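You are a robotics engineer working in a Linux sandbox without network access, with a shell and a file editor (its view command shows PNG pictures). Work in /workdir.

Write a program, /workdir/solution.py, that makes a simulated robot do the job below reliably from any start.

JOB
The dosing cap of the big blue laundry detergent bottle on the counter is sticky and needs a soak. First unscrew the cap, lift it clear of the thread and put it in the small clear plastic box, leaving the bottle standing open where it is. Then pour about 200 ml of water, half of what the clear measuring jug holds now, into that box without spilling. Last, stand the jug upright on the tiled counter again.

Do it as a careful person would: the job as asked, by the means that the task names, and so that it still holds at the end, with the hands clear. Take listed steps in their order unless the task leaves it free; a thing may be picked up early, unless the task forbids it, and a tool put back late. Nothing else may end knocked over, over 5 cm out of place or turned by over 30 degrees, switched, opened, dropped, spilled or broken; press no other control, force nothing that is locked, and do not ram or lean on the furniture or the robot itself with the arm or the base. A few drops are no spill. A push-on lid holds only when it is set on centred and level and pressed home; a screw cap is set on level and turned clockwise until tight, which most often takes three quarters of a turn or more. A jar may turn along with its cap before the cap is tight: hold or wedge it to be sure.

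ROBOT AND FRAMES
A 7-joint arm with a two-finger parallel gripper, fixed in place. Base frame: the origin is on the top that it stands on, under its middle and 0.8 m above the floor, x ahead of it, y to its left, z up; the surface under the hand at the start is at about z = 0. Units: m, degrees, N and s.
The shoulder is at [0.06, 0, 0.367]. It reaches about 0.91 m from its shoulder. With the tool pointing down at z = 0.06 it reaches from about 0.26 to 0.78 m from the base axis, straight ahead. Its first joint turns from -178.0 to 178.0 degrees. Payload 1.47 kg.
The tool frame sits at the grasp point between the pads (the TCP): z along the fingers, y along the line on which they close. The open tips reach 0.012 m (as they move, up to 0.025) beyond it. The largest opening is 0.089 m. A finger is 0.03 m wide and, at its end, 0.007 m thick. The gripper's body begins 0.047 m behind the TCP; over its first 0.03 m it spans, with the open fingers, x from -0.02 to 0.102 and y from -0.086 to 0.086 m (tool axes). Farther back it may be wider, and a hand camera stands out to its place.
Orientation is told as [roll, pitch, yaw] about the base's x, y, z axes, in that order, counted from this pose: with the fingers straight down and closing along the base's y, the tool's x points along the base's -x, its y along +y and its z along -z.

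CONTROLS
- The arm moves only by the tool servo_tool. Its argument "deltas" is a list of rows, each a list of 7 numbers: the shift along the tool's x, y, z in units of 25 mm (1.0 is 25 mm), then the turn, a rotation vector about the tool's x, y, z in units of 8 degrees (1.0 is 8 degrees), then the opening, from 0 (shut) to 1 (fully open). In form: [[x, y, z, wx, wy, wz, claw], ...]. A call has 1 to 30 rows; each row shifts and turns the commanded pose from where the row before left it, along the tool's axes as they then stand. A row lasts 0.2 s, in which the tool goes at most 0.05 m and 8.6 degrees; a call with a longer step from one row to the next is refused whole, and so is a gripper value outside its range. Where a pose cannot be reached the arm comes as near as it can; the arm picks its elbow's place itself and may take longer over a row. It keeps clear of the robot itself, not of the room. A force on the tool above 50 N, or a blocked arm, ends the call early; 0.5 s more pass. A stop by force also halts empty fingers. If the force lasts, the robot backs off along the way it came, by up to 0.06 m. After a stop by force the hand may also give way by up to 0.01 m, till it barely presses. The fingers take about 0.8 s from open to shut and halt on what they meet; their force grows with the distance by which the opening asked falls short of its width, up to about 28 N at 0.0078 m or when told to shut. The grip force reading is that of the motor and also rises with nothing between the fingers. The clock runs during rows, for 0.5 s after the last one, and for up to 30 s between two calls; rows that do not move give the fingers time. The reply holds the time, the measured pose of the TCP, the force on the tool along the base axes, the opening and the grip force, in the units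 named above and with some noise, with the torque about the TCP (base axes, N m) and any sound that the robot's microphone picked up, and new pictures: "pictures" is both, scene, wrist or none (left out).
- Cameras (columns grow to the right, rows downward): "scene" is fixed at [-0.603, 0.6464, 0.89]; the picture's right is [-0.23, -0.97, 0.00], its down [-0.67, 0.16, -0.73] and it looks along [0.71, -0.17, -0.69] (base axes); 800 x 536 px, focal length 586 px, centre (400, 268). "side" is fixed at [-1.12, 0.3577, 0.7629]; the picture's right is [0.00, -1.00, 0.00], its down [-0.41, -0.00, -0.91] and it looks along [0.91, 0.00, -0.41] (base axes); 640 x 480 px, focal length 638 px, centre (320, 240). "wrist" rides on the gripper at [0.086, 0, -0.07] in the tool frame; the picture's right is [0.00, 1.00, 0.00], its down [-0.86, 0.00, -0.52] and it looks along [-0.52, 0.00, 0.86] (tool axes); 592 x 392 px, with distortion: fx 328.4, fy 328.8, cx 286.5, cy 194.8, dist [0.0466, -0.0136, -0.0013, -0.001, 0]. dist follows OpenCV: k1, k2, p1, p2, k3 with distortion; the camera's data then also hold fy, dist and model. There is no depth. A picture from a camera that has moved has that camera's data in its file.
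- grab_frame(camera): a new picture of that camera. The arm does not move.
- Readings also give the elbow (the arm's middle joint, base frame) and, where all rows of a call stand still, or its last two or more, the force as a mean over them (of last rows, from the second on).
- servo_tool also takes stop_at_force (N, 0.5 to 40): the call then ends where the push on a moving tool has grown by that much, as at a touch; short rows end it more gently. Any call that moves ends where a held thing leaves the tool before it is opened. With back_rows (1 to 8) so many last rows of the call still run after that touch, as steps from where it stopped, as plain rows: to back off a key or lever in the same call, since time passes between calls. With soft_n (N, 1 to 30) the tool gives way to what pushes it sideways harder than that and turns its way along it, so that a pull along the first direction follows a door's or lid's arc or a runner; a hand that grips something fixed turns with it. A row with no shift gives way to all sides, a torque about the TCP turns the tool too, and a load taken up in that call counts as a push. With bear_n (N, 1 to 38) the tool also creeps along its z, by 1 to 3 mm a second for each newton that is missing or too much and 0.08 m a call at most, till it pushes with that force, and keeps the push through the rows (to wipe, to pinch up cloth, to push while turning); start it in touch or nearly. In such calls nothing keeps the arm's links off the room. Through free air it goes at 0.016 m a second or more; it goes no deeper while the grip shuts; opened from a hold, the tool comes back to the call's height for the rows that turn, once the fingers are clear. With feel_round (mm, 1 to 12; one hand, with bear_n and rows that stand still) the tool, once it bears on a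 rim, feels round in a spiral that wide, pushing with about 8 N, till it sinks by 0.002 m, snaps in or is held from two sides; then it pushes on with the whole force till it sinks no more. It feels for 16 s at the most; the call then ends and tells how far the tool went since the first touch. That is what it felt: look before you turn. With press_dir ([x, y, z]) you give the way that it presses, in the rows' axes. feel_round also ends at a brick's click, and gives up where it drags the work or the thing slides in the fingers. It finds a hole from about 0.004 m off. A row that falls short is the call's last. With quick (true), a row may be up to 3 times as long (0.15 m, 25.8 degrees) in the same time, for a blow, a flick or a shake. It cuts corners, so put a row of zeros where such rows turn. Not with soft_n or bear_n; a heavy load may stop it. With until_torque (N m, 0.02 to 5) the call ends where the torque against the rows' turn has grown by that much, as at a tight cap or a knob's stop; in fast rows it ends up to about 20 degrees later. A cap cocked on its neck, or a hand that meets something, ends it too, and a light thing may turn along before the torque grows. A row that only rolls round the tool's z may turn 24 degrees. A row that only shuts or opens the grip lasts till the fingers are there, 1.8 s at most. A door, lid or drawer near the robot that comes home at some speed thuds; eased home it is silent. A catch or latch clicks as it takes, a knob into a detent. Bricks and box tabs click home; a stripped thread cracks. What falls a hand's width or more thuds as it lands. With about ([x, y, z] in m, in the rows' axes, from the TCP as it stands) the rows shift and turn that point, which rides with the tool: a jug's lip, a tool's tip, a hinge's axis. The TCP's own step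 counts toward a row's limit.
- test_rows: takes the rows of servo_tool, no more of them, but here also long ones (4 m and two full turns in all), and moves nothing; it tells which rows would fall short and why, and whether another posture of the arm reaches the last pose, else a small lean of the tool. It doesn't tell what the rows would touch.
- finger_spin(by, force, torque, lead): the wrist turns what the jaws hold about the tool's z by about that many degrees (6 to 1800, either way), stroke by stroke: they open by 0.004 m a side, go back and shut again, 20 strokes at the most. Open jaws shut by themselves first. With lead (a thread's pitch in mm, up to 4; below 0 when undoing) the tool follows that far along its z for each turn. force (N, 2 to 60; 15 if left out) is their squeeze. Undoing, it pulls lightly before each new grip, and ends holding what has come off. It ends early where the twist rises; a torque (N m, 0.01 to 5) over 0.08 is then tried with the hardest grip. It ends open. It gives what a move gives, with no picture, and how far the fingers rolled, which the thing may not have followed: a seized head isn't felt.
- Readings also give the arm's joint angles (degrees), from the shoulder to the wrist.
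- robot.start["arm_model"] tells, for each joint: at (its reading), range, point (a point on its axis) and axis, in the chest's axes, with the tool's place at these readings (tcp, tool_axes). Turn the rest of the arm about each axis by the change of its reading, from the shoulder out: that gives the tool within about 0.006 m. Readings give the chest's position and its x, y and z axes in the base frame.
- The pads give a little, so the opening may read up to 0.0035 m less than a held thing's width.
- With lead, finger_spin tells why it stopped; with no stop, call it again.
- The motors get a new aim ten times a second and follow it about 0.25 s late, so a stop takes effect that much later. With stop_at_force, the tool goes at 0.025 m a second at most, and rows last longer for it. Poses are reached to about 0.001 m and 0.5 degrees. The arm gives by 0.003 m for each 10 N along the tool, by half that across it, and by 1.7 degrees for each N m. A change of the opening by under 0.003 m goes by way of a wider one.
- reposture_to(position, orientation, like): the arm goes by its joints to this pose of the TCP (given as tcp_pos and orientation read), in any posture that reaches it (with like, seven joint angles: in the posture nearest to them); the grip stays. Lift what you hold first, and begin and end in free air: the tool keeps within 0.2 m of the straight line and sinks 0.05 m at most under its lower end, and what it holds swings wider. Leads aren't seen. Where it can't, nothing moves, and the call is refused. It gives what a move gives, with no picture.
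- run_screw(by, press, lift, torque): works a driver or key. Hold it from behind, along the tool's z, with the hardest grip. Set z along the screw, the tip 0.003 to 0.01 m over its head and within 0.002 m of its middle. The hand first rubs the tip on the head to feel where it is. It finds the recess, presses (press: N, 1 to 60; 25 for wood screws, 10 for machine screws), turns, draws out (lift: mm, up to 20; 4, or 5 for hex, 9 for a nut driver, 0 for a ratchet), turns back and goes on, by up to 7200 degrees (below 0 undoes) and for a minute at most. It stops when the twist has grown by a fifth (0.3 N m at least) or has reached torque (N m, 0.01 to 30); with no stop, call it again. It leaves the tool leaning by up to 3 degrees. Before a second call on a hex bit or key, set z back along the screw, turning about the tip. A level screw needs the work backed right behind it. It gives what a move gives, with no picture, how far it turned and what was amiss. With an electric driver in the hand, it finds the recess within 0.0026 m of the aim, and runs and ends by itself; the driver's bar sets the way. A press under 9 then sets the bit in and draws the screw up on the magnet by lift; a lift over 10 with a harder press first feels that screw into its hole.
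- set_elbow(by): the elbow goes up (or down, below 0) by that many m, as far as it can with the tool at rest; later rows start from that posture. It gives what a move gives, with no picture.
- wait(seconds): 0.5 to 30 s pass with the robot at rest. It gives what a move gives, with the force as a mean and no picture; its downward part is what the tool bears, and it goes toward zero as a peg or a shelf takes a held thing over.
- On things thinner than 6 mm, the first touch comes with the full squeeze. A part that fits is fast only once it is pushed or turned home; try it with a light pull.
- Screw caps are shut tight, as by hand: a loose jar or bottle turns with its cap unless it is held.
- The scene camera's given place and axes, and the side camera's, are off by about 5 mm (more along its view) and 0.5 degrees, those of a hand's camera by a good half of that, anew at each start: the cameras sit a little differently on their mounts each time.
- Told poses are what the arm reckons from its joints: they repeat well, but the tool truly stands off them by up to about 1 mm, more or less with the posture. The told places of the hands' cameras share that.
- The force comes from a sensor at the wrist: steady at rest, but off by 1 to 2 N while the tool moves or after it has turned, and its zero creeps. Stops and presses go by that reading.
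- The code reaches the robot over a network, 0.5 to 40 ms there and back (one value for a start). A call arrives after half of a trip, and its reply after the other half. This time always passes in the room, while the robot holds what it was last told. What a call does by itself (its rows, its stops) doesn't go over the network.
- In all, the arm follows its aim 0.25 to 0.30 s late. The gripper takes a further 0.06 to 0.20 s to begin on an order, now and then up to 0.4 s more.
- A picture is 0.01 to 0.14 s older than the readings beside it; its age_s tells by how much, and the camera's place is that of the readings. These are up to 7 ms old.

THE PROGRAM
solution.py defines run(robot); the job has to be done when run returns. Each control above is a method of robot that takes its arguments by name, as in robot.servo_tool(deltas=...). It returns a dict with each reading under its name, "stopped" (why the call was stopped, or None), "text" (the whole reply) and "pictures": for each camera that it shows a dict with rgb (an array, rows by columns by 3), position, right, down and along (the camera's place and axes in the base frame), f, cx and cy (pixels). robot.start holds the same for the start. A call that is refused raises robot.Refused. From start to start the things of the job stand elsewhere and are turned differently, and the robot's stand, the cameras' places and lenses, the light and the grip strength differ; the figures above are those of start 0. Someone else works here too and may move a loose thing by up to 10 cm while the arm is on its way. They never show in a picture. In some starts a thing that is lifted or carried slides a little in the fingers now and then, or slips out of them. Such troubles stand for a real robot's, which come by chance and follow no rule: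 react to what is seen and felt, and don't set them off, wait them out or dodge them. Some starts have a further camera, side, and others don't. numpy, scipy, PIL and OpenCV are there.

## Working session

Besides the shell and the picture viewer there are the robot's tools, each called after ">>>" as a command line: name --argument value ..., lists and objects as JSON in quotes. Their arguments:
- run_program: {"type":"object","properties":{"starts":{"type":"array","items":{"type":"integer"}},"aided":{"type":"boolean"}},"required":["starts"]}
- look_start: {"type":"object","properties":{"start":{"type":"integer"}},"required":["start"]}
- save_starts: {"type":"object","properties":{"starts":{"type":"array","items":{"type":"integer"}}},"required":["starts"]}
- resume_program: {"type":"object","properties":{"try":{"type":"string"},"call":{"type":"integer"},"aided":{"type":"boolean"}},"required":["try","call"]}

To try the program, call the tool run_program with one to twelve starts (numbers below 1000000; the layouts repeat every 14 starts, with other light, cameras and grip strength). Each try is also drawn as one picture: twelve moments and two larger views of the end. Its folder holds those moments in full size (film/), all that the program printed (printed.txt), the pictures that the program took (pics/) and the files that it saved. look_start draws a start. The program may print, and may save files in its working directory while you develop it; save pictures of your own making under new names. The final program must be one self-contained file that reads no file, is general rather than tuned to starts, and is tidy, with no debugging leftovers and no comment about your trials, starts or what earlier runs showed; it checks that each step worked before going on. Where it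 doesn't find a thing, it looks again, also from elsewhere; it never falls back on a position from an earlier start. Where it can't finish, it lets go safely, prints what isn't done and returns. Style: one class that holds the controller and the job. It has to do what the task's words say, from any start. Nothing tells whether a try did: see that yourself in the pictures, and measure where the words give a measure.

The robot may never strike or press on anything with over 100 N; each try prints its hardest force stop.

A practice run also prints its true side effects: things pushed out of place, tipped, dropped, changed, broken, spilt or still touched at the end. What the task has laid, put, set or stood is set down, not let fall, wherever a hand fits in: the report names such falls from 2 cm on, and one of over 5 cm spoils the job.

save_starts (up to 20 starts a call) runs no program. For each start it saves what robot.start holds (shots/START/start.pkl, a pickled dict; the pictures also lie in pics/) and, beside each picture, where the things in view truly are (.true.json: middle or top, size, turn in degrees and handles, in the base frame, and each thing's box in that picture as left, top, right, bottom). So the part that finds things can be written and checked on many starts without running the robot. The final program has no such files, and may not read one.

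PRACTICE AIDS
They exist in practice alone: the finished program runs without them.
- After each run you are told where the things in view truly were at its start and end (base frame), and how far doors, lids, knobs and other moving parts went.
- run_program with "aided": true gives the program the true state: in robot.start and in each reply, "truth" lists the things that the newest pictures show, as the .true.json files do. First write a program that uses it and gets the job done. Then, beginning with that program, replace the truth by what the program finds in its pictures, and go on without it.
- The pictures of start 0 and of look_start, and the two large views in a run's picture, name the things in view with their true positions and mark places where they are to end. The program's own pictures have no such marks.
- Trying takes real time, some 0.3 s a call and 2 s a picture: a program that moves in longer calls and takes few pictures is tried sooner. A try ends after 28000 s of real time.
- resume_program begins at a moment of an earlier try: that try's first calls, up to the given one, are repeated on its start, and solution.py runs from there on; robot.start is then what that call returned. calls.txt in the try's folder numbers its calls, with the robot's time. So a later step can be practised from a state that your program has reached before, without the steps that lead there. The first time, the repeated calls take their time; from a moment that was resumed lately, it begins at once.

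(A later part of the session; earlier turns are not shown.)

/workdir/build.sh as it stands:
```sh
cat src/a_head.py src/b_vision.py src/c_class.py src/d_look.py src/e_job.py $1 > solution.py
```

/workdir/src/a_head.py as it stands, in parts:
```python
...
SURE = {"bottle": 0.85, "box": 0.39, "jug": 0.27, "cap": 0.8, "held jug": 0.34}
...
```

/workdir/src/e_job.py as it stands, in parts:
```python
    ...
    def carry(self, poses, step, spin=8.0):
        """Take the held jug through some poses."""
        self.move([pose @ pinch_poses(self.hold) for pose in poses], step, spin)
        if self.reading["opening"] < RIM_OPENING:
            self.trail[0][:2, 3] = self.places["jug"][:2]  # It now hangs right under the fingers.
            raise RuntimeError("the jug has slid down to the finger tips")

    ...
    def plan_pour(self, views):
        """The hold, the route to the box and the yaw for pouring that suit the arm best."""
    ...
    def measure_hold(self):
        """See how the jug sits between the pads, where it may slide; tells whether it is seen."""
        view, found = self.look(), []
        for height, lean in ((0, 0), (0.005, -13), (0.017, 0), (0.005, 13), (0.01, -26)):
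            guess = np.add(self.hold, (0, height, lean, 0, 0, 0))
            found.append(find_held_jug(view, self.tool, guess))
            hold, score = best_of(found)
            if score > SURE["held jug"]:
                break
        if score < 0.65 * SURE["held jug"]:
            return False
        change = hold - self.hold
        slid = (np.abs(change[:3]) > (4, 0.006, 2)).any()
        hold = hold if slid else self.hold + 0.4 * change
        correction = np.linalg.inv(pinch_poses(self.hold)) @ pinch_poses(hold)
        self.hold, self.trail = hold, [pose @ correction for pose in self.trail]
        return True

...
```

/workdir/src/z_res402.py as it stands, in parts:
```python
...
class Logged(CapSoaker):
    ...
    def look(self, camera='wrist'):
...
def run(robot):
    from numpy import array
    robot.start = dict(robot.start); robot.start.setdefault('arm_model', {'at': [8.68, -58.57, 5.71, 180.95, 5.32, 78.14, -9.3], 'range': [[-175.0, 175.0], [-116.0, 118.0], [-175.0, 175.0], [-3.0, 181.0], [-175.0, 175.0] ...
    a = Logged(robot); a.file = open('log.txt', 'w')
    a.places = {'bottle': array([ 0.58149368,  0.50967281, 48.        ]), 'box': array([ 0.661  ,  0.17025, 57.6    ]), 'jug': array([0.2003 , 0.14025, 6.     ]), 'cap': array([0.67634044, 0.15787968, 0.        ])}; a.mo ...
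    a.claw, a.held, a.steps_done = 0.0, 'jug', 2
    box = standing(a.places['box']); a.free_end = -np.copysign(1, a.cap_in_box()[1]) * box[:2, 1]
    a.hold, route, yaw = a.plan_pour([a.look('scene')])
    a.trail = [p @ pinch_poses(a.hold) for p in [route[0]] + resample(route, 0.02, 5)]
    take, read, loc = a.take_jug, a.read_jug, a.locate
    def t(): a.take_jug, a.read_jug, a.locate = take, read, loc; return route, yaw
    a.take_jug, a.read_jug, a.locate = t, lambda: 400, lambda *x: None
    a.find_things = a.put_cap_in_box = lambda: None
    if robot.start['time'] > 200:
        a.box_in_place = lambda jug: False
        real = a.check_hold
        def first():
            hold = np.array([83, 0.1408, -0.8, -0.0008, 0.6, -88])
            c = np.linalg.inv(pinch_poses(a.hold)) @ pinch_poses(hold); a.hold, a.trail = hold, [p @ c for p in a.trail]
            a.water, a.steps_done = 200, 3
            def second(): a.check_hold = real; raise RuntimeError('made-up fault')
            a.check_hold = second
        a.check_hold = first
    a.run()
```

>>> resume_program --try "037_start402" --call 85

```text
start 402: the program ran to its end; ended at 299 s after 70 calls; force stops 0; side effects: jug tipped; spilled 399 ml or g; something was spilt; picture: runs/038_start402/film.png
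truly, at the start (base frame, m): laundry detergent middle [0.581, 0.513, 0.142], turned 39.0 degrees; lid middle [0.581, 0.513, 0.267], turned 39.0 degrees; clear plastic box middle [0.66, 0.169, 0.03], turned -123.0 degrees; measuring jug middle [0.217, 0.141, 0.073], turned 6.0 degrees; tiled counter top [0.382, -0.028, 0.0], turned -135.0 degrees; right insole heel middle [0.256, 0.0, 0.003], turned to 0.0 degrees (shut -75.0, open 75.0); shoelace middle [0.207, -0.123, 0.002]; right insole middle [0.334, -0.072, 0.005], turned -43.0 degrees; shoelace middle [0.104, -0.224, 0.002]; right insole toe middle [0.408, -0.135, 0.002], turned to -0.0 degrees (shut -75.0, open 75.0); sponge middle [0.272, -0.293, 0.016]; dial middle [0.191, -0.332, 0.048], turned to 0.0 degrees (shut 0.0, open 355.0); kitchen timer middle [0.191, -0.332, 0.017], turned -145.0 degrees; yellow-green cloth middle [0.444, -0.243, 0.007], its own corners [[0.466, -0.126, 0.001], [0.324, -0.253, 0.001], [0.424, -0.358, 0.001], [0.563, -0.225, 0.005]], 70% lying open; tile cleaner bottle trigger middle [0.312, -0.391, 0.225], turned to -0.0 degrees (shut 0.0, open 20.0)
truly, at the end (base frame, m): laundry detergent middle [0.579, 0.512, 0.142], turned 48.0 degrees; lid middle [0.676, 0.159, 0.028], turned 5.0 degrees; clear plastic box middle [0.66, 0.169, 0.03], turned -123.0 degrees; measuring jug middle [0.388, 0.338, 0.048], turned 4.0 degrees; tiled counter top [0.382, -0.028, 0.0], turned -135.0 degrees; bottle cap middle [0.658, -0.126, 0.229], turned 175.0 degrees; bottle cap middle [0.749, -0.159, 0.319], turned -170.0 degrees; shoe soap bottle middle [0.658, -0.126, 0.117], turned 175.0 degrees; big water bottle middle [0.749, -0.159, 0.162], turned -170.0 degrees; tile cleaner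 bottle trigger middle [0.312, -0.391, 0.225], turned to -0.0 degrees (shut 0.0, open 20.0); soft white brush middle [0.569, -0.113, 0.018], turned -167.0 degrees
truly, parts that move: right insole heel turns from -75 (shut) to 75 (open) degrees: 0 at the start, 0 to 0 on the way, 0 at the end; right insole toe turns from -75 (shut) to 75 (open) degrees: -0 at the start, -0 to -0 on the way, -0 at the end; dial turns from 0 (shut) to 355 (open) degrees: 0 at the start, 0 to 0 on the way, 0 at the end; tile cleaner bottle trigger turns from 0 (shut) to 20 (open) degrees: -0 at the start, -0 to -0 on the way, -0 at the end; spray head turns from -25 (shut) to 30 (open) degrees: 0 at the start, 0 to 0 on the way, 0 at the end; tap gooseneck turns from -20 (shut) to 15 (open) degrees: 0 at the start, 0 to 0 on the way, 0 at the end; tap lever turns from 0 (shut) to 90 (open) degrees: 0 at the start, 0 to 0 on the way, 0 at the end
Looking again: a move ended early (stopped in row 14: the held thing left the tool; the commanded pose is now the measured one).
Stopped: the jug was not found. Not done: pour the water, stand the jug on the counter, draw the hand back.
```

>>> resume_program --try "037_start402" --call 102

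```text
start 402: the program ran to its end; ended at 286 s after 8 calls; force stops 0; side effects: jug tipped; jug is still touched; picture: runs/039_start402/film.png
truly, at the start (base frame, m): laundry detergent middle [0.581, 0.513, 0.142], turned 39.0 degrees; lid middle [0.581, 0.513, 0.267], turned 39.0 degrees; clear plastic box middle [0.66, 0.169, 0.03], turned -123.0 degrees; measuring jug middle [0.217, 0.141, 0.073], turned 6.0 degrees; tiled counter top [0.382, -0.028, 0.0], turned -135.0 degrees; right insole heel middle [0.256, 0.0, 0.003], turned to 0.0 degrees (shut -75.0, open 75.0); shoelace middle [0.207, -0.123, 0.002]; right insole middle [0.334, -0.072, 0.005], turned -43.0 degrees; shoelace middle [0.104, -0.224, 0.002]; right insole toe middle [0.408, -0.135, 0.002], turned to -0.0 degrees (shut -75.0, open 75.0); sponge middle [0.272, -0.293, 0.016]; dial middle [0.191, -0.332, 0.048], turned to 0.0 degrees (shut 0.0, open 355.0); kitchen timer middle [0.191, -0.332, 0.017], turned -145.0 degrees; yellow-green cloth middle [0.444, -0.243, 0.007], its own corners [[0.466, -0.126, 0.001], [0.324, -0.253, 0.001], [0.424, -0.358, 0.001], [0.563, -0.225, 0.005]], 70% lying open; tile cleaner bottle trigger middle [0.312, -0.391, 0.225], turned to -0.0 degrees (shut 0.0, open 20.0)
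truly, at the end (base frame, m): laundry detergent middle [0.579, 0.512, 0.142], turned 48.0 degrees; lid middle [0.678, 0.156, 0.036], turned 7.0 degrees; clear plastic box middle [0.66, 0.169, 0.03], turned -123.0 degrees; measuring jug middle [0.298, 0.076, 0.42], turned -8.0 degrees; tiled counter top [0.382, -0.028, 0.0], turned -135.0 degrees
truly, parts that move: right insole heel turns from -75 (shut) to 75 (open) degrees: 0 at the start, 0 to 0 on the way, 0 at the end; right insole toe turns from -75 (shut) to 75 (open) degrees: -0 at the start, -0 to -0 on the way, -0 at the end; dial turns from 0 (shut) to 355 (open) degrees: 0 at the start, 0 to 0 on the way, 0 at the end; tile cleaner bottle trigger turns from 0 (shut) to 20 (open) degrees: -0 at the start, -0 to -0 on the way, -0 at the end; spray head turns from -25 (shut) to 30 (open) degrees: 0 at the start, 0 to 0 on the way, 0 at the end
Looking again: a move ended early (stopped in row 14: the held thing left the tool; the commanded pose is now the measured one).
Stopped: a move ended early (the arm was blocked (upper arm on something outside); the commanded pose is now the measured one). Not done: pour the water, stand the jug on the counter, draw the hand back.
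```

```bash
cd /workdir; for s in 038 039; do echo == $s; grep -v "^sightings\|^look" runs/${s}_start402/log.txt | head -14 | cut -c1-280; head -5 runs/${s}_start402/calls.txt; done
```

```text
== 038
cap_in_box -> (-0.002 -0.020) | 169.9 0.5373 0.2533 0.2311 o -4.4 24.7 100.0 F 0.1 3.8 -9.8 M -0.76 0.21 -0.15 op 0.006 28.0 q -84 -63 99 101 40 70 86 
plan_pour (view) -> ((72 0.113 25 0 0 -90) (T(0.560 0.230 0.110)) 150) | 169.9 0.5373 0.2533 0.2311 o -4.4 24.7 100.0 F 0.1 3.8 -9.8 M -0.76 0.21 -0.15 op 0.006 28.0 q -84 -63 99 101 40 70 86 
cap_in_box -> (-0.002 -0.020) | 169.9 0.5373 0.2533 0.2311 o -4.4 24.7 100.0 F 0.1 3.8 -9.8 M -0.76 0.21 -0.15 op 0.006 28.0 q -84 -63 99 101 40 70 86 
follow (T(0.216 0.193 0.452)) 0.012 8.000 -> True | 183.9 0.2227 0.1943 0.4555 o -3.5 23.2 -11.7 F 23.4 14.7 -6.7 M -0.03 -0.53 0.87 op 0.0088 27.6 q -75 -80 41 112 38 149 153 
follow (T(0.516 0.197 0.232)) 0.020 5 -> False | 189.2 0.3395 0.182 0.4544 o -5.5 24.4 -66.4 F 1.5 5.7 -2.7 M -0.46 0.33 0.12 op 0.0 22.7 q -160 -110 12 108 -63 167 18 stopped in row 14: the held thing left the tool; the commanded pose is
grip 0.025 -> 0.025 | 190.4 0.3394 0.1825 0.4545 o -5.6 24.3 -66.5 F 1.1 5.0 -3.3 M -0.39 0.3 0.11 op 0.0248 0.1 q -160 -110 12 107 -63 167 18 
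grip 0.089 -> 0.088 | 191.9 0.3395 0.1821 0.4542 o -5.7 24.4 -66.5 F 0.7 4.8 -4.2 M -0.33 0.25 0.08 op 0.0884 0.0 q -160 -110 12 107 -63 167 18 
reposture (-6.160 -44.337 0.000 142.939 22.575 101.287 -130.606) -> None | 202.8 0.2429 0.0791 0.3993 o 0.0 30.0 -55.0 F 0.0 0.5 -0.2 M -0.05 0.0 0.01 op 0.0884 0.0 q -5 -44 -1 143 22 101 -130 
follow (T(0.243 0.079 0.280)) 0.040 8.000 -> True | 204.4 0.2426 0.0795 0.2807 o -0.1 30.1 -55.0 F -0.4 0.6 -0.6 M -0.02 -0.04 -0.01 op 0.0884 0.1 q -5 -41 1 160 24 82 -137 
follow (T(0.279 0.085 0.460)) 0.040 8.000 -> True | 210.7 0.2798 0.085 0.4607 o -0.1 29.9 -34.9 F 0.0 0.2 -0.3 M -0.01 -0.01 0.0 op 0.0884 0.1 q 3 -29 -1 123 18 110 -141 
reposture (44.350 7.975 0.000 97.061 -0.009 44.957 0.011) -> None | 219.0 0.5124 0.4424 0.4604 o -0.3 30.0 -135.6 F -0.2 1.7 -2.0 M -0.1 -0.16 -0.12 op 0.0884 0.1 q 44 8 0 97 0 45 0 
follow (T(0.512 0.442 0.460)) 0.040 8.000 -> True | 220.2 0.5123 0.4421 0.4603 o 0.6 30.0 -135.7 F -0.3 1.8 -2.0 M -0.11 -0.17 -0.14 op 0.0884 0.0 q 45 8 0 97 -1 45 1 
reposture (15.829 6.362 0.000 94.171 -0.007 59.464 0.009) -> None | 226.7 0.6292 0.1597 0.4606 o -0.1 20.2 -164.3 F -0.1 2.3 -2.5 M -0.29 -0.16 -0.17 op 0.0884 0.1 q 18 6 -2 94 0 59 0 
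follow (T(0.629 0.161 0.460)) 0.040 8.000 -> True | 227.8 0.6285 0.1628 0.4592 o 0.1 20.1 -164.1 F -0.1 2.4 -2.5 M -0.3 -0.16 -0.16 op 0.0884 0.0 q 18 6 -2 94 0 59 0 
1 0.1 s grab_frame
2 1.1 s grab_frame
3 2.4 s grab_frame
4 4.0 s grab_frame
5 5.5 s grab_frame
== 039
cap_in_box -> (-0.002 -0.020) | 262.0 0.5422 0.2374 0.2621 o -4.3 -0.9 114.7 F 0.6 3.4 -5.5 M -0.54 0.09 -0.08 op 0.0056 27.6 q -90 -41 102 109 47 65 60 
plan_pour (view) -> ((72 0.113 25 0 0 -90) (T(0.560 0.230 0.110)) 150) | 262.0 0.5422 0.2374 0.2621 o -4.3 -0.9 114.7 F 0.6 3.4 -5.5 M -0.54 0.09 -0.08 op 0.0056 27.6 q -90 -41 102 109 47 65 60 
cap_in_box -> (-0.002 -0.020) | 262.0 0.5422 0.2374 0.2621 o -4.3 -0.9 114.7 F 0.6 3.4 -5.5 M -0.54 0.09 -0.08 op 0.0056 27.6 q -90 -41 102 109 47 65 60 
follow (T(0.216 0.193 0.452)) 0.012 8.000 -> True | 275.1 0.2197 0.1952 0.4524 o -3.3 23.1 -11.5 F 18.7 11.4 -5.7 M -0.19 -0.42 0.91 op 0.0085 27.6 q -74 -80 41 114 38 149 154 
follow (T(0.516 0.197 0.232)) 0.020 5 -> False | 280.4 0.3387 0.182 0.4532 o -5.6 23.5 -66.7 F 2.5 5.1 0.5 M -0.56 0.45 0.12 op 0.0 22.7 q -160 -110 12 107 -63 168 20 stopped in row 14: the held thing left the tool; the commanded pose is
grip 0.025 -> 0.025 | 282.4 0.3387 0.1821 0.4536 o -5.9 23.4 -66.7 F 0.7 4.5 -3.8 M -0.36 0.23 0.1 op 0.0248 0.0 q -160 -110 12 107 -63 168 20 
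grip 0.089 -> 0.088 | 284.0 0.3374 0.1831 0.454 o -6.0 23.5 -66.2 F -5.4 10.3 -3.7 M -0.21 0.33 0.44 op 0.088 0.1 q -160 -110 12 107 -62 168 20 
grip 0.114 -> 0.089 | 285.8 0.3369 0.1848 0.4613 o -5.7 24.0 -65.0 F -4.3 12.0 1.1 M -0.08 0.06 0.54 op 0.0888 0.1 q -159 -108 13 106 -62 168 19 
1 0.1 s grab_frame
2 1.1 s grab_frame
3 2.4 s grab_frame
4 4.0 s grab_frame
5 5.5 s grab_frame
```

```bash
cd /workdir; python3 - <<'E'
def sub(f,a,b):
    s=open(f).read(); assert s.count(a)==1,(f,a,s.count(a)); open(f,'w').write(s.replace(a,b))
sub('src/z_res402.py',"    a.hold, route, yaw = a.plan_pour([a.look('scene')])\n","    a.clutter = lambda yaw, views: float(yaw != 120)\n    a.hold, route, yaw = a.plan_pour([]); del a.clutter\n    skip = [1, 1]\n    def carry(*x):\n        skip.pop()\n        if not skip: del a.carry\n    a.carry = carry\n")
E
sh build.sh src/z_res402.py; python3 -c "import solution"
```

```text
(no output)
```

>>> resume_program --try "037_start402" --call 85

```text
start 402: the program ran to its end; ended at 257 s after 33 calls; force stops 0; side effects: none; picture: runs/040_start402/film.png
truly, at the start (base frame, m): laundry detergent middle [0.581, 0.513, 0.142], turned 39.0 degrees; lid middle [0.581, 0.513, 0.267], turned 39.0 degrees; clear plastic box middle [0.66, 0.169, 0.03], turned -123.0 degrees; measuring jug middle [0.217, 0.141, 0.073], turned 6.0 degrees; tiled counter top [0.382, -0.028, 0.0], turned -135.0 degrees; right insole heel middle [0.256, 0.0, 0.003], turned to 0.0 degrees (shut -75.0, open 75.0); shoelace middle [0.207, -0.123, 0.002]; right insole middle [0.334, -0.072, 0.005], turned -43.0 degrees; shoelace middle [0.104, -0.224, 0.002]; right insole toe middle [0.408, -0.135, 0.002], turned to -0.0 degrees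 (shut -75.0, open 75.0); sponge middle [0.272, -0.293, 0.016]; dial middle [0.191, -0.332, 0.048], turned to 0.0 degrees (shut 0.0, open 355.0); kitchen timer middle [0.191, -0.332, 0.017], turned -145.0 degrees; yellow-green cloth middle [0.444, -0.243, 0.007], its own corners [[0.466, -0.126, 0.001], [0.324, -0.253, 0.001], [0.424, -0.358, 0.001], [0.563, -0.225, 0.005]], 70% lying open; tile cleaner bottle trigger middle [0.312, -0.391, 0.225], turned to -0.0 degrees (shut 0.0, open 20.0)
truly, at the end (base frame, m): laundry detergent middle [0.579, 0.512, 0.142], turned 48.0 degrees; lid middle [0.676, 0.159, 0.028], turned 5.0 degrees; clear plastic box middle [0.66, 0.169, 0.03], turned -123.0 degrees; measuring jug middle [0.217, 0.14, 0.073], turned 8.0 degrees; tiled counter top [0.382, -0.028, 0.0], turned -135.0 degrees; right insole heel middle [0.256, 0.0, 0.003], turned to 0.0 degrees (shut -75.0, open 75.0); right insole middle [0.334, -0.072, 0.005], turned -43.0 degrees
truly, parts that move: right insole heel turns from -75 (shut) to 75 (open) degrees: 0 at the start, 0 to 0 on the way, 0 at the end; right insole toe turns from -75 (shut) to 75 (open) degrees: -0 at the start, -0 to -0 on the way, -0 at the end; dial turns from 0 (shut) to 355 (open) degrees: 0 at the start, 0 to 0 on the way, 0 at the end; tile cleaner bottle trigger turns from 0 (shut) to 20 (open) degrees: -0 at the start, -0 to -0 on the way, -0 at the end; spray head turns from -25 (shut) to 30 (open) degrees: 0 at the start, 0 to 0 on the way, 0 at the end
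Done: the cap soaks in about 207 ml and the jug stands again.
```

>>> resume_program --try "037_start402" --call 102

```text
start 402: the program ran to its end; ended at 399 s after 69 calls; force stops 0; side effects: none; picture: runs/041_start402/film.png
truly, at the start (base frame, m): laundry detergent middle [0.581, 0.513, 0.142], turned 39.0 degrees; lid middle [0.581, 0.513, 0.267], turned 39.0 degrees; clear plastic box middle [0.66, 0.169, 0.03], turned -123.0 degrees; measuring jug middle [0.217, 0.141, 0.073], turned 6.0 degrees; tiled counter top [0.382, -0.028, 0.0], turned -135.0 degrees; right insole heel middle [0.256, 0.0, 0.003], turned to 0.0 degrees (shut -75.0, open 75.0); shoelace middle [0.207, -0.123, 0.002]; right insole middle [0.334, -0.072, 0.005], turned -43.0 degrees; shoelace middle [0.104, -0.224, 0.002]; right insole toe middle [0.408, -0.135, 0.002], turned to -0.0 degrees (shut -75.0, open 75.0); sponge middle [0.272, -0.293, 0.016]; dial middle [0.191, -0.332, 0.048], turned to 0.0 degrees (shut 0.0, open 355.0); kitchen timer middle [0.191, -0.332, 0.017], turned -145.0 degrees; yellow-green cloth middle [0.444, -0.243, 0.007], its own corners [[0.466, -0.126, 0.001], [0.324, -0.253, 0.001], [0.424, -0.358, 0.001], [0.563, -0.225, 0.005]], 70% lying open; tile cleaner bottle trigger middle [0.312, -0.391, 0.225], turned to -0.0 degrees (shut 0.0, open 20.0)
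truly, at the end (base frame, m): laundry detergent middle [0.579, 0.512, 0.142], turned 48.0 degrees; lid middle [0.678, 0.156, 0.036], turned 7.0 degrees; clear plastic box middle [0.66, 0.169, 0.03], turned -123.0 degrees; measuring jug middle [0.25, 0.164, 0.073], turned 42.0 degrees; tiled counter top [0.382, -0.028, 0.0], turned -135.0 degrees; bottle cap middle [0.749, -0.159, 0.319], turned -170.0 degrees; bottle cap middle [0.658, -0.126, 0.229], turned 175.0 degrees; big water bottle middle [0.749, -0.159, 0.162], turned -170.0 degrees; shoe soap bottle middle [0.658, -0.126, 0.117], turned 175.0 degrees; horsehair brush middle [0.733, -0.064, 0.019], turned 178.0 degrees
truly, parts that move: right insole heel turns from -75 (shut) to 75 (open) degrees: 0 at the start, 0 to 0 on the way, 0 at the end; right insole toe turns from -75 (shut) to 75 (open) degrees: -0 at the start, -0 to -0 on the way, -0 at the end; dial turns from 0 (shut) to 355 (open) degrees: 0 at the start, 0 to 0 on the way, 0 at the end; tile cleaner bottle trigger turns from 0 (shut) to 20 (open) degrees: -0 at the start, -0 to -0 on the way, -0 at the end; spray head turns from -25 (shut) to 30 (open) degrees: 0 at the start, 0 to 0 on the way, 0 at the end; tap gooseneck turns from -20 (shut) to 15 (open) degrees: 0 at the start, 0 to 0 on the way, 0 at the end; tap spout turns from -70 (shut) to 70 (open) degrees: 0 at the start, 0 to 0 on the way, 0 at the end; spray switch turns from 0 (shut) to 22 (open) degrees: -0 at the start, -0 to -0 on the way, -0 at the end
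Looking again: made-up fault.
Stopped: the jug was not found. Not done: stand the jug on the counter, draw the hand back.
```

```bash
cd /workdir; for s in 040 041; do echo == $s; grep -v "^sightings\|^look" runs/${s}_start402/log.txt | head -42 | cut -c1-230; done; grep "^sightings.*0.350" runs/041_start402/log.txt | cut -c1-220
```

```text
== 040
cap_in_box -> (-0.002 -0.020) | 169.9 0.5373 0.2533 0.2311 o -4.4 24.7 100.0 F 0.1 3.8 -9.8 M -0.76 0.21 -0.15 op 0.006 28.0 q -84 -63 99 101 40 70 86 
plan_pour () -> ((72 0.113 25 0 0 -90) (T(0.591 0.262 0.110)) 120) | 169.9 0.5373 0.2533 0.2311 o -4.4 24.7 100.0 F 0.1 3.8 -9.8 M -0.76 0.21 -0.15 op 0.006 28.0 q -84 -63 99 101 40 70 86 
cap_in_box -> (-0.002 -0.020) | 169.9 0.5373 0.2533 0.2311 o -4.4 24.7 100.0 F 0.1 3.8 -9.8 M -0.76 0.21 -0.15 op 0.006 28.0 q -84 -63 99 101 40 70 86 
PINCH 0.341 (68.283 126.492 20.639 -1.466 0.107 -88.012) tilt 3.975 | 169.9 0.5373 0.2533 0.2311 o -4.4 24.7 100.0 F 0.1 3.8 -9.8 M -0.76 0.21 -0.15 op 0.006 28.0 q -84 -63 99 101 40 70 86 
still_there box view -> True | 169.9 0.5373 0.2533 0.2311 o -4.4 24.7 100.0 F 0.1 3.8 -9.8 M -0.76 0.21 -0.15 op 0.006 28.0 q -84 -63 99 101 40 70 86 
box_in_place T(0.591 0.262 0.110) -> True | 169.9 0.5373 0.2533 0.2311 o -4.4 24.7 100.0 F 0.1 3.8 -9.8 M -0.76 0.21 -0.15 op 0.006 28.0 q -84 -63 99 101 40 70 86 
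follow (T(0.543 0.241 0.202)) 0.010 3 -> True | 178.4 0.5433 0.2413 0.2021 o 10.5 -18.7 99.3 F 0.8 3.3 -9.6 M -0.64 0.34 0.07 op 0.006 27.2 q -112 -48 115 99 61 83 64 
PINCH 0.369 (71.965 136.140 20.673 -1.967 -0.399 -88.439) tilt 41.842 | 178.4 0.5433 0.2413 0.2021 o 10.5 -18.7 99.3 F 0.8 3.3 -9.6 M -0.64 0.34 0.07 op 0.006 27.2 q -112 -48 115 99 61 83 64 
follow (T(0.551 0.225 0.197)) 0.010 1.500 -> True | 181.8 0.5511 0.2245 0.1966 o 11.5 -27.2 101.5 F 0.7 3.3 -9.5 M -0.58 0.35 0.12 op 0.006 27.9 q -121 -48 119 96 64 88 56 
load -> 9.450 | 182.9 0.551 0.2248 0.1966 o 11.5 -27.1 101.5 F 0.6 3.1 -9.3 M -0.56 0.33 0.11 op 0.006 27.6 q -121 -48 119 96 64 88 56 
follow (T(0.559 0.211 0.188)) 0.010 0.400 -> True | 190.5 0.5604 0.2114 0.1872 o 16.3 -38.3 98.9 F 0.5 2.9 -8.6 M -0.37 0.35 0.16 op 0.006 27.6 q -133 -52 126 90 69 97 52 
load 3 -> 8.260 | 194.0 0.5602 0.2115 0.187 o 16.3 -38.3 99.0 F 0.8 3.3 -8.1 M -0.39 0.35 0.18 op 0.006 27.3 q -133 -52 126 90 69 97 52 
PINCH 0.359 (72.370 139.546 20.051 -2.211 -0.787 -89.517) tilt 61.199 | 194.0 0.5602 0.2115 0.187 o 16.3 -38.3 99.0 F 0.8 3.3 -8.1 M -0.39 0.35 0.18 op 0.006 27.3 q -133 -52 126 90 69 97 52 
follow (T(0.562 0.206 0.190)) 0.010 0.400 -> True | 198.7 0.5629 0.2059 0.1896 o 18.5 -41.3 97.5 F 0.7 3.2 -7.8 M -0.31 0.35 0.2 op 0.006 27.4 q -137 -53 127 87 70 101 51 
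load 5 -> 7.490 | 204.2 0.5627 0.206 0.1897 o 18.5 -41.4 97.6 F 0.7 3.1 -7.5 M -0.27 0.34 0.19 op 0.006 27.6 q -137 -53 127 87 70 101 51 
PINCH 0.346 (78.205 139.638 20.476 -2.287 -0.931 -88.002) tilt 65.144 | 204.2 0.5627 0.206 0.1897 o 18.5 -41.4 97.6 F 0.7 3.1 -7.5 M -0.27 0.34 0.19 op 0.006 27.6 q -137 -53 127 87 70 101 51 
follow (T(0.550 0.224 0.200)) 0.010 3 -> True | 208.7 0.5501 0.2238 0.1993 o 5.1 -23.8 109.1 F 0.5 3.1 -7.3 M -0.46 0.23 0.06 op 0.006 27.2 q -116 -46 117 101 63 82 50 
PINCH 0.400 (78.481 137.018 20.493 -2.209 -0.585 -88.002) tilt 45.174 | 208.7 0.5501 0.2238 0.1993 o 5.1 -23.8 109.1 F 0.5 3.1 -7.3 M -0.46 0.23 0.06 op 0.006 27.2 q -116 -46 117 101 63 82 50 
follow (T(0.535 0.248 0.258)) 0.010 3 -> True | 214.9 0.5365 0.2483 0.2572 o -3.3 20.3 109.5 F 0.6 4.0 -7.5 M -0.77 0.08 -0.18 op 0.006 27.6 q -82 -58 97 105 40 67 75 
follow (T(0.209 0.194 0.478)) 0.020 5 -> True | 229.2 0.2098 0.1928 0.4769 o -3.2 20.8 -4.7 F 0.2 0.1 -3.3 M 0.18 0.0 -0.01 op 0.006 27.9 q 12 -33 18 119 19 112 -146 
follow (T(0.209 0.194 0.183)) 0.012 8.000 -> True | 235.2 0.2084 0.1928 0.1829 o -3.2 20.8 -4.7 F 0.1 0.0 -3.4 M 0.18 0.0 -0.01 op 0.006 28.3 q 13 -18 30 158 25 58 -153 
PINCH 0.428 (77.738 137.835 20.696 -0.984 -0.572 -88.000) tilt 0.386 | 235.2 0.2084 0.1928 0.1829 o -3.2 20.8 -4.7 F 0.1 0.0 -3.4 M 0.18 0.0 -0.01 op 0.006 28.3 q 13 -18 30 158 25 58 -153 
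follow (T(0.209 0.195 0.163)) 0.005 2 -> True | 239.1 0.2093 0.1935 0.1618 o -3.2 20.8 -4.7 F 0.0 -0.2 -3.4 M 0.21 -0.02 -0.02 op 0.006 27.3 q 13 -14 31 159 25 53 -152 
follow (T(0.209 0.195 0.128)) 0.003 (stop_at_force 4) -> False | 241.2 0.2096 0.1936 0.1457 o -3.3 20.8 -4.7 F 0.0 0.4 -2.5 M 0.04 0.01 0.01 op 0.006 27.6 q 13 -10 31 160 24 48 -152 stopped in row 8: the force on the tool changed 
grip 0.034 -> 0.034 | 242.4 0.2096 0.1936 0.1457 o -3.3 20.8 -4.7 F 0.0 0.3 -0.1 M -0.04 0.0 0.02 op 0.0341 0.0 q 13 -10 31 160 24 48 -152 
follow (T(0.238 0.196 0.220)) 0.020 8.000 -> True | 244.2 0.2381 0.1953 0.2208 o -3.3 20.7 -4.8 F 0.0 0.2 -0.2 M -0.02 0.01 0.01 op 0.0341 0.0 q 12 -19 27 151 21 66 -152 
grip 0.089 -> 0.089 | 245.5 0.2381 0.1954 0.2208 o -3.3 20.8 -4.8 F 0.0 0.2 -0.1 M -0.03 0.01 0.01 op 0.0888 0.0 q 12 -19 27 151 21 66 -152 
follow (T(0.238 0.195 0.400)) 0.040 8.000 -> True | 247.6 0.237 0.1947 0.4005 o -3.3 20.7 -4.8 F 0.0 0.4 0.1 M -0.05 0.0 0.01 op 0.0888 0.1 q 12 -30 20 130 18 98 -149 
reposture (-6.160 -44.337 0.000 142.939 22.575 101.287 -130.606) -> None | 248.8 0.2431 0.0794 0.3998 o 0.4 30.1 -54.9 F -0.3 0.6 -0.7 M -0.03 -0.01 0.01 op 0.0888 0.1 q -5 -44 -1 143 22 101 -130 
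follow (T(0.243 0.079 0.280)) 0.040 8.000 -> True | 250.4 0.242 0.0785 0.28 o -0.5 30.0 -55.4 F -0.1 0.6 -0.5 M -0.04 0.0 0.01 op 0.0888 0.0 q -5 -41 1 160 24 82 -137 
locate jug 0.280 -> view | 250.4 0.242 0.0785 0.28 o -0.5 30.0 -55.4 F -0.1 0.6 -0.5 M -0.04 0.0 0.01 op 0.0888 0.0 q -5 -41 1 160 24 82 -137 
follow (T(0.257 0.100 0.240)) 0.040 8.000 -> True | 253.6 0.2564 0.0986 0.2398 o -0.6 30.2 -35.1 F -0.3 0.5 -0.3 M -0.05 -0.02 0.02 op 0.0888 0.1 q 3 -25 4 156 22 74 -150 
still_there jug view -> True | 253.6 0.2564 0.0986 0.2398 o -0.6 30.2 -35.1 F -0.3 0.5 -0.3 M -0.05 -0.02 0.02 op 0.0888 0.1 q 3 -25 4 156 22 74 -150 
read_jug -> 192.726 | 253.6 0.2564 0.0986 0.2398 o -0.6 30.2 -35.1 F -0.3 0.5 -0.3 M -0.05 -0.02 0.02 op 0.0888 0.1 q 3 -25 4 156 22 74 -150 
follow (T(0.256 0.099 0.400)) 0.040 8.000 -> True | 257.4 0.2564 0.0987 0.4 o -1.1 29.9 -35.2 F -0.3 0.1 -0.6 M 0.0 0.01 -0.01 op 0.0888 0.0 q 2 -34 2 136 19 102 -141 
== 041
cap_in_box -> (-0.002 -0.020) | 262.0 0.5422 0.2373 0.2621 o -4.4 -0.9 114.7 F 0.6 3.4 -5.5 M -0.55 0.09 -0.08 op 0.006 27.7 q -90 -41 102 109 47 65 60 
plan_pour () -> ((72 0.113 25 0 0 -90) (T(0.591 0.262 0.110)) 120) | 262.0 0.5422 0.2373 0.2621 o -4.4 -0.9 114.7 F 0.6 3.4 -5.5 M -0.55 0.09 -0.08 op 0.006 27.7 q -90 -41 102 109 47 65 60 
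cap_in_box -> (-0.002 -0.020) | 262.0 0.5422 0.2373 0.2621 o -4.4 -0.9 114.7 F 0.6 3.4 -5.5 M -0.55 0.09 -0.08 op 0.006 27.7 q -90 -41 102 109 47 65 60 
follow (T(0.201 0.196 0.481)) 0.020 5 -> True | 278.9 0.2008 0.1966 0.48 o -4.8 -0.7 1.1 F -0.2 0.4 -1.7 M 0.03 0.02 -0.02 op 0.0056 27.2 q 6 -50 27 125 16 103 -153 
follow (T(0.201 0.196 0.186)) 0.012 8.000 -> True | 284.8 0.2022 0.195 0.1837 o -4.8 -0.7 1.1 F -0.1 0.4 -1.5 M 0.03 0.03 -0.01 op 0.0056 27.7 q 13 -41 51 168 36 51 -152 
follow (T(0.201 0.196 0.186)) 0.020 3 -> True | 286.0 0.2023 0.1952 0.184 o -4.8 -0.7 1.1 F 0.1 0.4 -1.5 M 0.03 0.05 -0.02 op 0.0056 27.2 q 13 -41 51 168 36 51 -152 
follow (T(0.201 0.196 0.143)) (stop_at_force 4) -> False | 288.5 0.2031 0.1953 0.1535 o -4.8 -0.7 1.1 F -0.2 0.0 -1.6 M 0.03 0.01 0.0 op 0.0056 27.3 q 22 -27 42 170 25 37 -142 stopped in row 2: the force on the tool changed by as 
grip 0.031 -> 0.031 | 289.7 0.203 0.1954 0.1535 o -4.8 -0.7 1.1 F -0.5 0.3 -0.1 M 0.01 -0.05 0.01 op 0.0308 0.3 q 22 -27 42 170 25 37 -142 
follow (T(0.202 0.201 0.223)) 0.020 -> True | 291.5 0.2017 0.2007 0.2236 o -4.8 -0.7 1.1 F 0.0 0.0 -0.4 M 0.0 0.0 -0.01 op 0.0308 0.1 q 25 -41 35 165 22 57 -142 
follow (T(0.202 0.201 0.400)) 0.040 8.000 -> True | 293.4 0.2005 0.1998 0.4 o -4.7 -0.8 1.1 F 0.0 -0.1 -0.1 M 0.02 -0.01 0.0 op 0.0308 0.1 q 22 -50 24 140 14 89 -144 
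grip 0.089 -> 0.089 | 294.8 0.2005 0.1998 0.3999 o -4.8 -0.7 1.0 F -0.1 -0.1 -0.2 M 0.0 -0.03 0.0 op 0.0888 0.0 q 22 -50 24 140 14 89 -144 
follow (T(0.243 0.079 0.280)) 0.040 8.000 -> True | 297.6 0.2421 0.0784 0.2796 o 0.1 30.1 -54.9 F -0.3 0.0 -0.5 M 0.02 -0.04 -0.02 op 0.0888 0.0 q -1 -41 -3 161 22 80 -136 
follow (T(0.279 0.085 0.460)) 0.040 8.000 -> True | 305.1 0.2782 0.0845 0.4601 o 0.1 30.0 -34.9 F -0.3 -0.2 -0.6 M 0.05 -0.02 -0.02 op 0.0888 0.1 q 6 -29 -4 123 17 110 -139 
reposture (44.350 7.975 0.000 97.061 -0.009 44.957 0.011) -> None | 314.1 0.5121 0.4425 0.4598 o -0.2 29.8 -135.9 F -0.2 1.4 -1.8 M -0.08 -0.15 -0.09 op 0.0888 0.0 q 45 8 0 97 0 45 0 
follow (T(0.512 0.442 0.460)) 0.040 8.000 -> True | 315.3 0.5125 0.442 0.4597 o 0.3 30.1 -135.6 F -0.6 1.4 -2.1 M -0.07 -0.22 -0.12 op 0.0888 0.1 q 45 8 0 97 0 45 0 
reposture (15.829 6.362 0.000 94.171 -0.007 59.464 0.009) -> None | 323.0 0.6291 0.1623 0.459 o 0.1 19.9 -164.1 F -0.1 2.2 -2.7 M -0.26 -0.17 -0.13 op 0.0888 0.1 q 17 6 -1 94 0 59 0 
follow (T(0.629 0.161 0.460)) 0.040 8.000 -> True | 325.0 0.6289 0.1601 0.4613 o 0.1 20.0 -164.1 F -0.1 2.1 -2.8 M -0.25 -0.18 -0.13 op 0.0888 0.1 q 17 6 -1 94 0 60 0 
reposture (9.137 -29.576 0.000 134.422 -49.599 86.028 106.089) -> None | 333.0 0.3867 -0.1336 0.4602 o 0.3 49.9 92.1 F 0.0 4.1 -4.3 M -0.86 -0.06 -0.07 op 0.0888 0.1 q 7 -30 2 135 -49 85 105 
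follow (T(0.387 -0.133 0.460)) 0.040 8.000 -> True | 334.2 0.3869 -0.1333 0.4602 o -0.4 50.0 91.6 F 0.1 4.2 -4.5 M -0.89 -0.06 -0.08 op 0.0888 0.1 q 7 -30 2 135 -49 85 106 
reposture (27.091 32.531 0.000 67.843 -0.011 39.619 0.012) -> None | 343.3 0.7447 0.3507 0.4603 o 0.1 39.8 -153.0 F -0.4 1.5 -2.3 M -0.07 -0.29 -0.17 op 0.0888 0.1 q 27 33 0 68 0 40 0 
follow (T(0.745 0.350 0.460)) 0.040 8.000 -> True | 344.5 0.7459 0.3496 0.4603 o 0.1 39.9 -152.6 F -0.5 1.8 -2.3 M -0.1 -0.29 -0.19 op 0.0888 0.1 q 27 33 0 68 0 40 0 
reposture (11.558 -14.951 0.000 126.194 -57.083 90.997 115.374) -> None | 353.2 0.4344 -0.1356 0.4604 o -0.4 59.9 86.9 F -0.3 4.1 -4.3 M -0.86 -0.03 -0.01 op 0.0888 0.1 q 12 -15 0 126 -57 91 116 
follow (T(0.435 -0.136 0.460)) 0.040 8.000 -> True | 354.4 0.4357 -0.1358 0.4592 o -0.1 59.9 87.1 F -0.1 4.2 -4.3 M -0.85 -0.02 -0.01 op 0.0888 0.1 q 12 -15 0 126 -57 91 116 
follow (T(0.540 -0.104 0.460)) 0.040 8.000 -> True | 362.4 0.5401 -0.1046 0.4584 o 1.1 69.8 130.1 F -0.3 3.5 -3.7 M -0.57 -0.39 -0.32 op 0.0888 0.0 q 11 -20 -5 138 -87 53 110 
reposture (67.557 -37.818 0.000 127.156 -12.512 106.402 140.698) -> None | 371.2 0.1909 0.172 0.4597 o -0.2 20.0 104.9 F 0.2 3.7 -4.1 M -0.7 -0.07 -0.11 op 0.0888 0.0 q 62 -38 3 128 -11 106 138 
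follow (T(0.192 0.172 0.460)) 0.040 8.000 -> True | 372.4 0.1927 0.173 0.4607 o 0.1 19.9 104.8 F 0.1 3.4 -4.3 M -0.67 -0.07 -0.1 op 0.0888 0.1 q 62 -38 3 127 -11 106 138 
reposture (20.759 31.279 0.000 69.806 -0.011 38.909 0.012) -> None | 381.8 0.7753 0.2712 0.4594 o 0.0 39.7 -159.1 F -0.4 1.9 -2.3 M -0.13 -0.3 -0.21 op 0.0888 0.0 q 21 32 0 69 0 39 0 
follow (T(0.775 0.271 0.460)) 0.040 8.000 -> True | 383.0 0.775 0.2711 0.4607 o 0.3 40.2 -159.0 F -0.3 1.8 -2.3 M -0.12 -0.28 -0.2 op 0.0888 0.1 q 21 31 0 70 0 39 0 
reposture (5.773 11.668 0.000 95.150 -53.166 62.831 89.666) -> None | 390.2 0.6729 -0.0871 0.4599 o 0.0 50.1 117.5 F -0.3 3.6 -4.1 M -0.74 -0.28 -0.22 op 0.0888 0.1 q 8 12 -2 95 -53 62 90 
follow (T(0.673 -0.087 0.460)) 0.040 8.000 -> True | 391.4 0.6732 -0.0867 0.4597 o 0.1 50.1 117.6 F -0.3 3.7 -4.1 M -0.75 -0.29 -0.21 op 0.0888 0.0 q 8 12 -2 95 -53 62 89 
follow (T(0.672 -0.049 0.460)) 0.040 8.000 -> True | 397.1 0.6719 -0.0479 0.4599 o -0.1 40.0 125.2 F 0.2 3.3 -3.9 M -0.67 -0.24 -0.24 op 0.0888 0.1 q 6 10 0 94 -40 61 77 
grip 0.114 -> 0.089 | 399.5 0.6718 -0.0482 0.46 o -0.2 40.0 125.2 F -0.1 3.3 -4.0 M -0.67 -0.27 -0.22 op 0.0888 0.0 q 6 10 0 94 -40 61 77 
sightings jug view (0.200 0.140 6.000) 0.350 -> (((0.239 0.153 43.500) 0.216) ((0.206 0.180 -82.500) 0.071) ((0.363 0.020 130.500) 0.105) ((0.079 0.011 164.250) 0.096)) | 297.6 0.2421 0.0784 0.2796 o 0.1 30.1 -54.9 F -0.
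sightings jug view (0.200 0.140 6.000) 0.350 -> (((0.241 0.156 42.750) 0.234) ((0.112 -0.211 66.750) 0.149) ((0.218 -0.103 -117.000) 0.197) ((0.018 -0.023 -111.750) 0.183)) | 305.1 0.2782 0.0845 0.4601 o 0.1 30.0 -34.9 F
sightings jug view (0.581 0.510 48.000) 0.350 -> (((0.877 0.359 -138.750) 0.145) ((0.560 0.474 -72.000) 0.131) ((0.786 0.318 173.250) 0.167) ((0.785 0.338 -108.000) 0.162)) | 315.3 0.5125 0.442 0.4597 o 0.3 30.1 -135.6 F
sightings jug view (0.661 0.170 57.600) 0.350 -> (((0.672 0.176 110.250) 0.149) ((0.696 0.149 169.500) 0.165) ((0.806 0.061 173.250) 0.125) ((0.802 0.258 153.750) 0.138)) | 325.0 0.6289 0.1601 0.4613 o 0.1 20.0 -164.1 F 
sightings jug view (0.394 -0.375 47.250) 0.350 -> (((0.293 -0.164 -61.500) 0.114) ((0.217 -0.115 -48.000) 0.170) ((0.715 -0.205 104.250) 0.115) ((0.117 -0.227 -48.000) 0.128)) | 334.2 0.3869 -0.1333 0.4602 o -0.4 50.0 91
sightings jug view (0.891 0.425 -163.500) 0.350 -> (((0.929 0.329 38.250) 0.187) ((0.696 0.139 42.000) 0.105) ((0.935 0.347 -104.250) 0.149) ((1.151 0.220 24.750) 0.175)) | 344.5 0.7459 0.3496 0.4603 o 0.1 39.9 -152.6 F 
sightings jug view (0.420 -0.472 43.500) 0.350 -> (((0.283 -0.624 -73.500) 0.117) ((0.287 -0.590 -147.750) 0.128) ((0.412 -0.480 142.500) 0.221) ((0.287 -0.175 -111.000) 0.084)) | 354.4 0.4357 -0.1358 0.4592 o -0.1 59.9 
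sightings jug view (0.830 -0.464 49.500) 0.350 -> (((0.832 -0.190 73.500) 0.148) ((0.863 -0.197 175.500) 0.131) ((0.805 -0.180 -120.750) 0.125) ((1.050 -0.268 -129.000) 0.108)) | 362.4 0.5401 -0.1046 0.4584 o 1.1 69.8 13
sightings jug view (0.200 0.140 6.000) 0.350 -> (((0.241 0.153 42.000) 0.220) ((0.219 0.166 42.000) 0.123) ((0.058 -0.016 -1.500) 0.169) ((0.541 0.471 -166.500) 0.142)) | 372.4 0.1927 0.173 0.4607 o 0.1 19.9 104.8 F 0.1 
sightings jug view (0.929 0.329 38.250) 0.350 -> (((0.935 0.307 -102.750) 0.204) ((0.687 0.133 132.750) 0.132) ((0.823 0.294 25.500) 0.136) ((0.907 0.206 162.000) 0.131)) | 383.0 0.775 0.2711 0.4607 o 0.3 40.2 -159.0 F -
sightings jug view (0.785 -0.301 126.750) 0.350 -> (((0.767 -0.182 110.250) 0.180) ((0.784 -0.185 -48.000) 0.126) ((0.754 -0.153 -61.500) 0.122) ((0.599 -0.033 172.500) 0.101)) | 391.4 0.6732 -0.0867 0.4597 o 0.1 50.1 11
sightings jug view (0.767 -0.182 110.250) 0.350 -> (((0.741 -0.169 -60.000) 0.137) ((0.790 -0.199 -138.000) 0.130) ((0.763 -0.189 102.750) 0.165) ((0.686 0.137 -30.750) 0.125)) | 397.1 0.6719 -0.0479 0.4599 o -0.1 40.0 1
```

View /workdir/runs/041_start402/film.png

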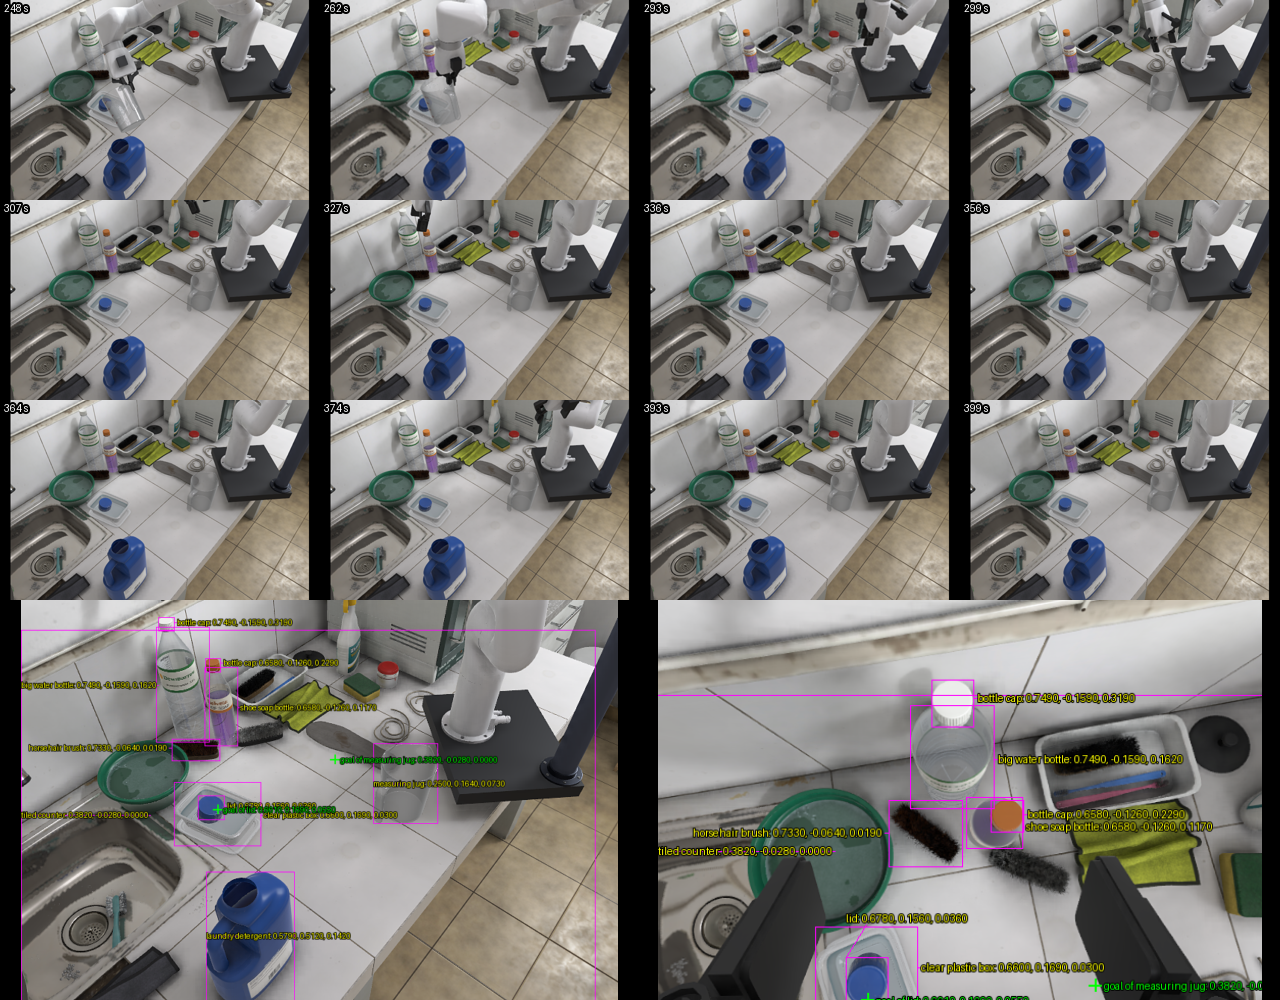

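```bash
cd /workdir; python3 - <<'E'
def sub(f,a,b):
    s=open(f).read(); assert s.count(a)==1,(f,a,s.count(a)); open(f,'w').write(s.replace(a,b))
sub('src/e_job.py','''((0, 0), (0.005, -13), (0.017, 0), (0.005, 13), (0.01, -26))''','''((0, 0), (0.017, 0), (0.005, -13), (0.005, 13), (0.005, -24))''')
sub('src/e_job.py','''            if score > SURE["held jug"]:
''','''            if score > SURE["held jug"] and (np.abs(hold - guess)[1:3] < (0.011, 8)).all():
''')
E
sh build.sh src/z_res402.py; python3 -c "import solution"
```

```text
(no output)
```

>>> resume_program --try "037_start402" --call 85

```text
start 402: the program ran to its end; ended at 360 s after 72 calls; force stops 0; side effects: jug is still touched; picture: runs/042_start402/film.png
truly, at the start (base frame, m): laundry detergent middle [0.581, 0.513, 0.142], turned 39.0 degrees; lid middle [0.581, 0.513, 0.267], turned 39.0 degrees; clear plastic box middle [0.66, 0.169, 0.03], turned -123.0 degrees; measuring jug middle [0.217, 0.141, 0.073], turned 6.0 degrees; tiled counter top [0.382, -0.028, 0.0], turned -135.0 degrees; right insole heel middle [0.256, 0.0, 0.003], turned to 0.0 degrees (shut -75.0, open 75.0); shoelace middle [0.207, -0.123, 0.002]; right insole middle [0.334, -0.072, 0.005], turned -43.0 degrees; shoelace middle [0.104, -0.224, 0.002]; right insole toe middle [0.408, -0.135, 0.002], turned to -0.0 degrees (shut -75.0, open 75.0); sponge middle [0.272, -0.293, 0.016]; dial middle [0.191, -0.332, 0.048], turned to 0.0 degrees (shut 0.0, open 355.0); kitchen timer middle [0.191, -0.332, 0.017], turned -145.0 degrees; yellow-green cloth middle [0.444, -0.243, 0.007], its own corners [[0.466, -0.126, 0.001], [0.324, -0.253, 0.001], [0.424, -0.358, 0.001], [0.563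, -0.225, 0.005]], 70% lying open; tile cleaner bottle trigger middle [0.312, -0.391, 0.225], turned to -0.0 degrees (shut 0.0, open 20.0)
truly, at the end (base frame, m): laundry detergent middle [0.579, 0.512, 0.142], turned 48.0 degrees; lid middle [0.676, 0.159, 0.028], turned 5.0 degrees; clear plastic box middle [0.66, 0.169, 0.03], turned -123.0 degrees; measuring jug middle [0.214, 0.159, 0.073], turned 5.0 degrees; tiled counter top [0.382, -0.028, 0.0], turned -135.0 degrees; right insole heel middle [0.256, 0.0, 0.003], turned to 0.0 degrees (shut -75.0, open 75.0); right insole middle [0.334, -0.072, 0.005], turned -43.0 degrees
truly, parts that move: right insole heel turns from -75 (shut) to 75 (open) degrees: 0 at the start, 0 to 0 on the way, 0 at the end; right insole toe turns from -75 (shut) to 75 (open) degrees: -0 at the start, -0 to -0 on the way, -0 at the end; dial turns from 0 (shut) to 355 (open) degrees: 0 at the start, 0 to 0 on the way, 0 at the end; tile cleaner bottle trigger turns from 0 (shut) to 20 (open) degrees: -0 at the start, -0 to -0 on the way, -0 at the end; spray head turns from -25 (shut) to 30 (open) degrees: 0 at the start, 0 to 0 on the way, 0 at the end; tap gooseneck turns from -20 (shut) to 15 (open) degrees: 0 at the start, 0 to 0 on the way, 0 at the end
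Done: the cap soaks in about 200 ml and the jug stands again.
```

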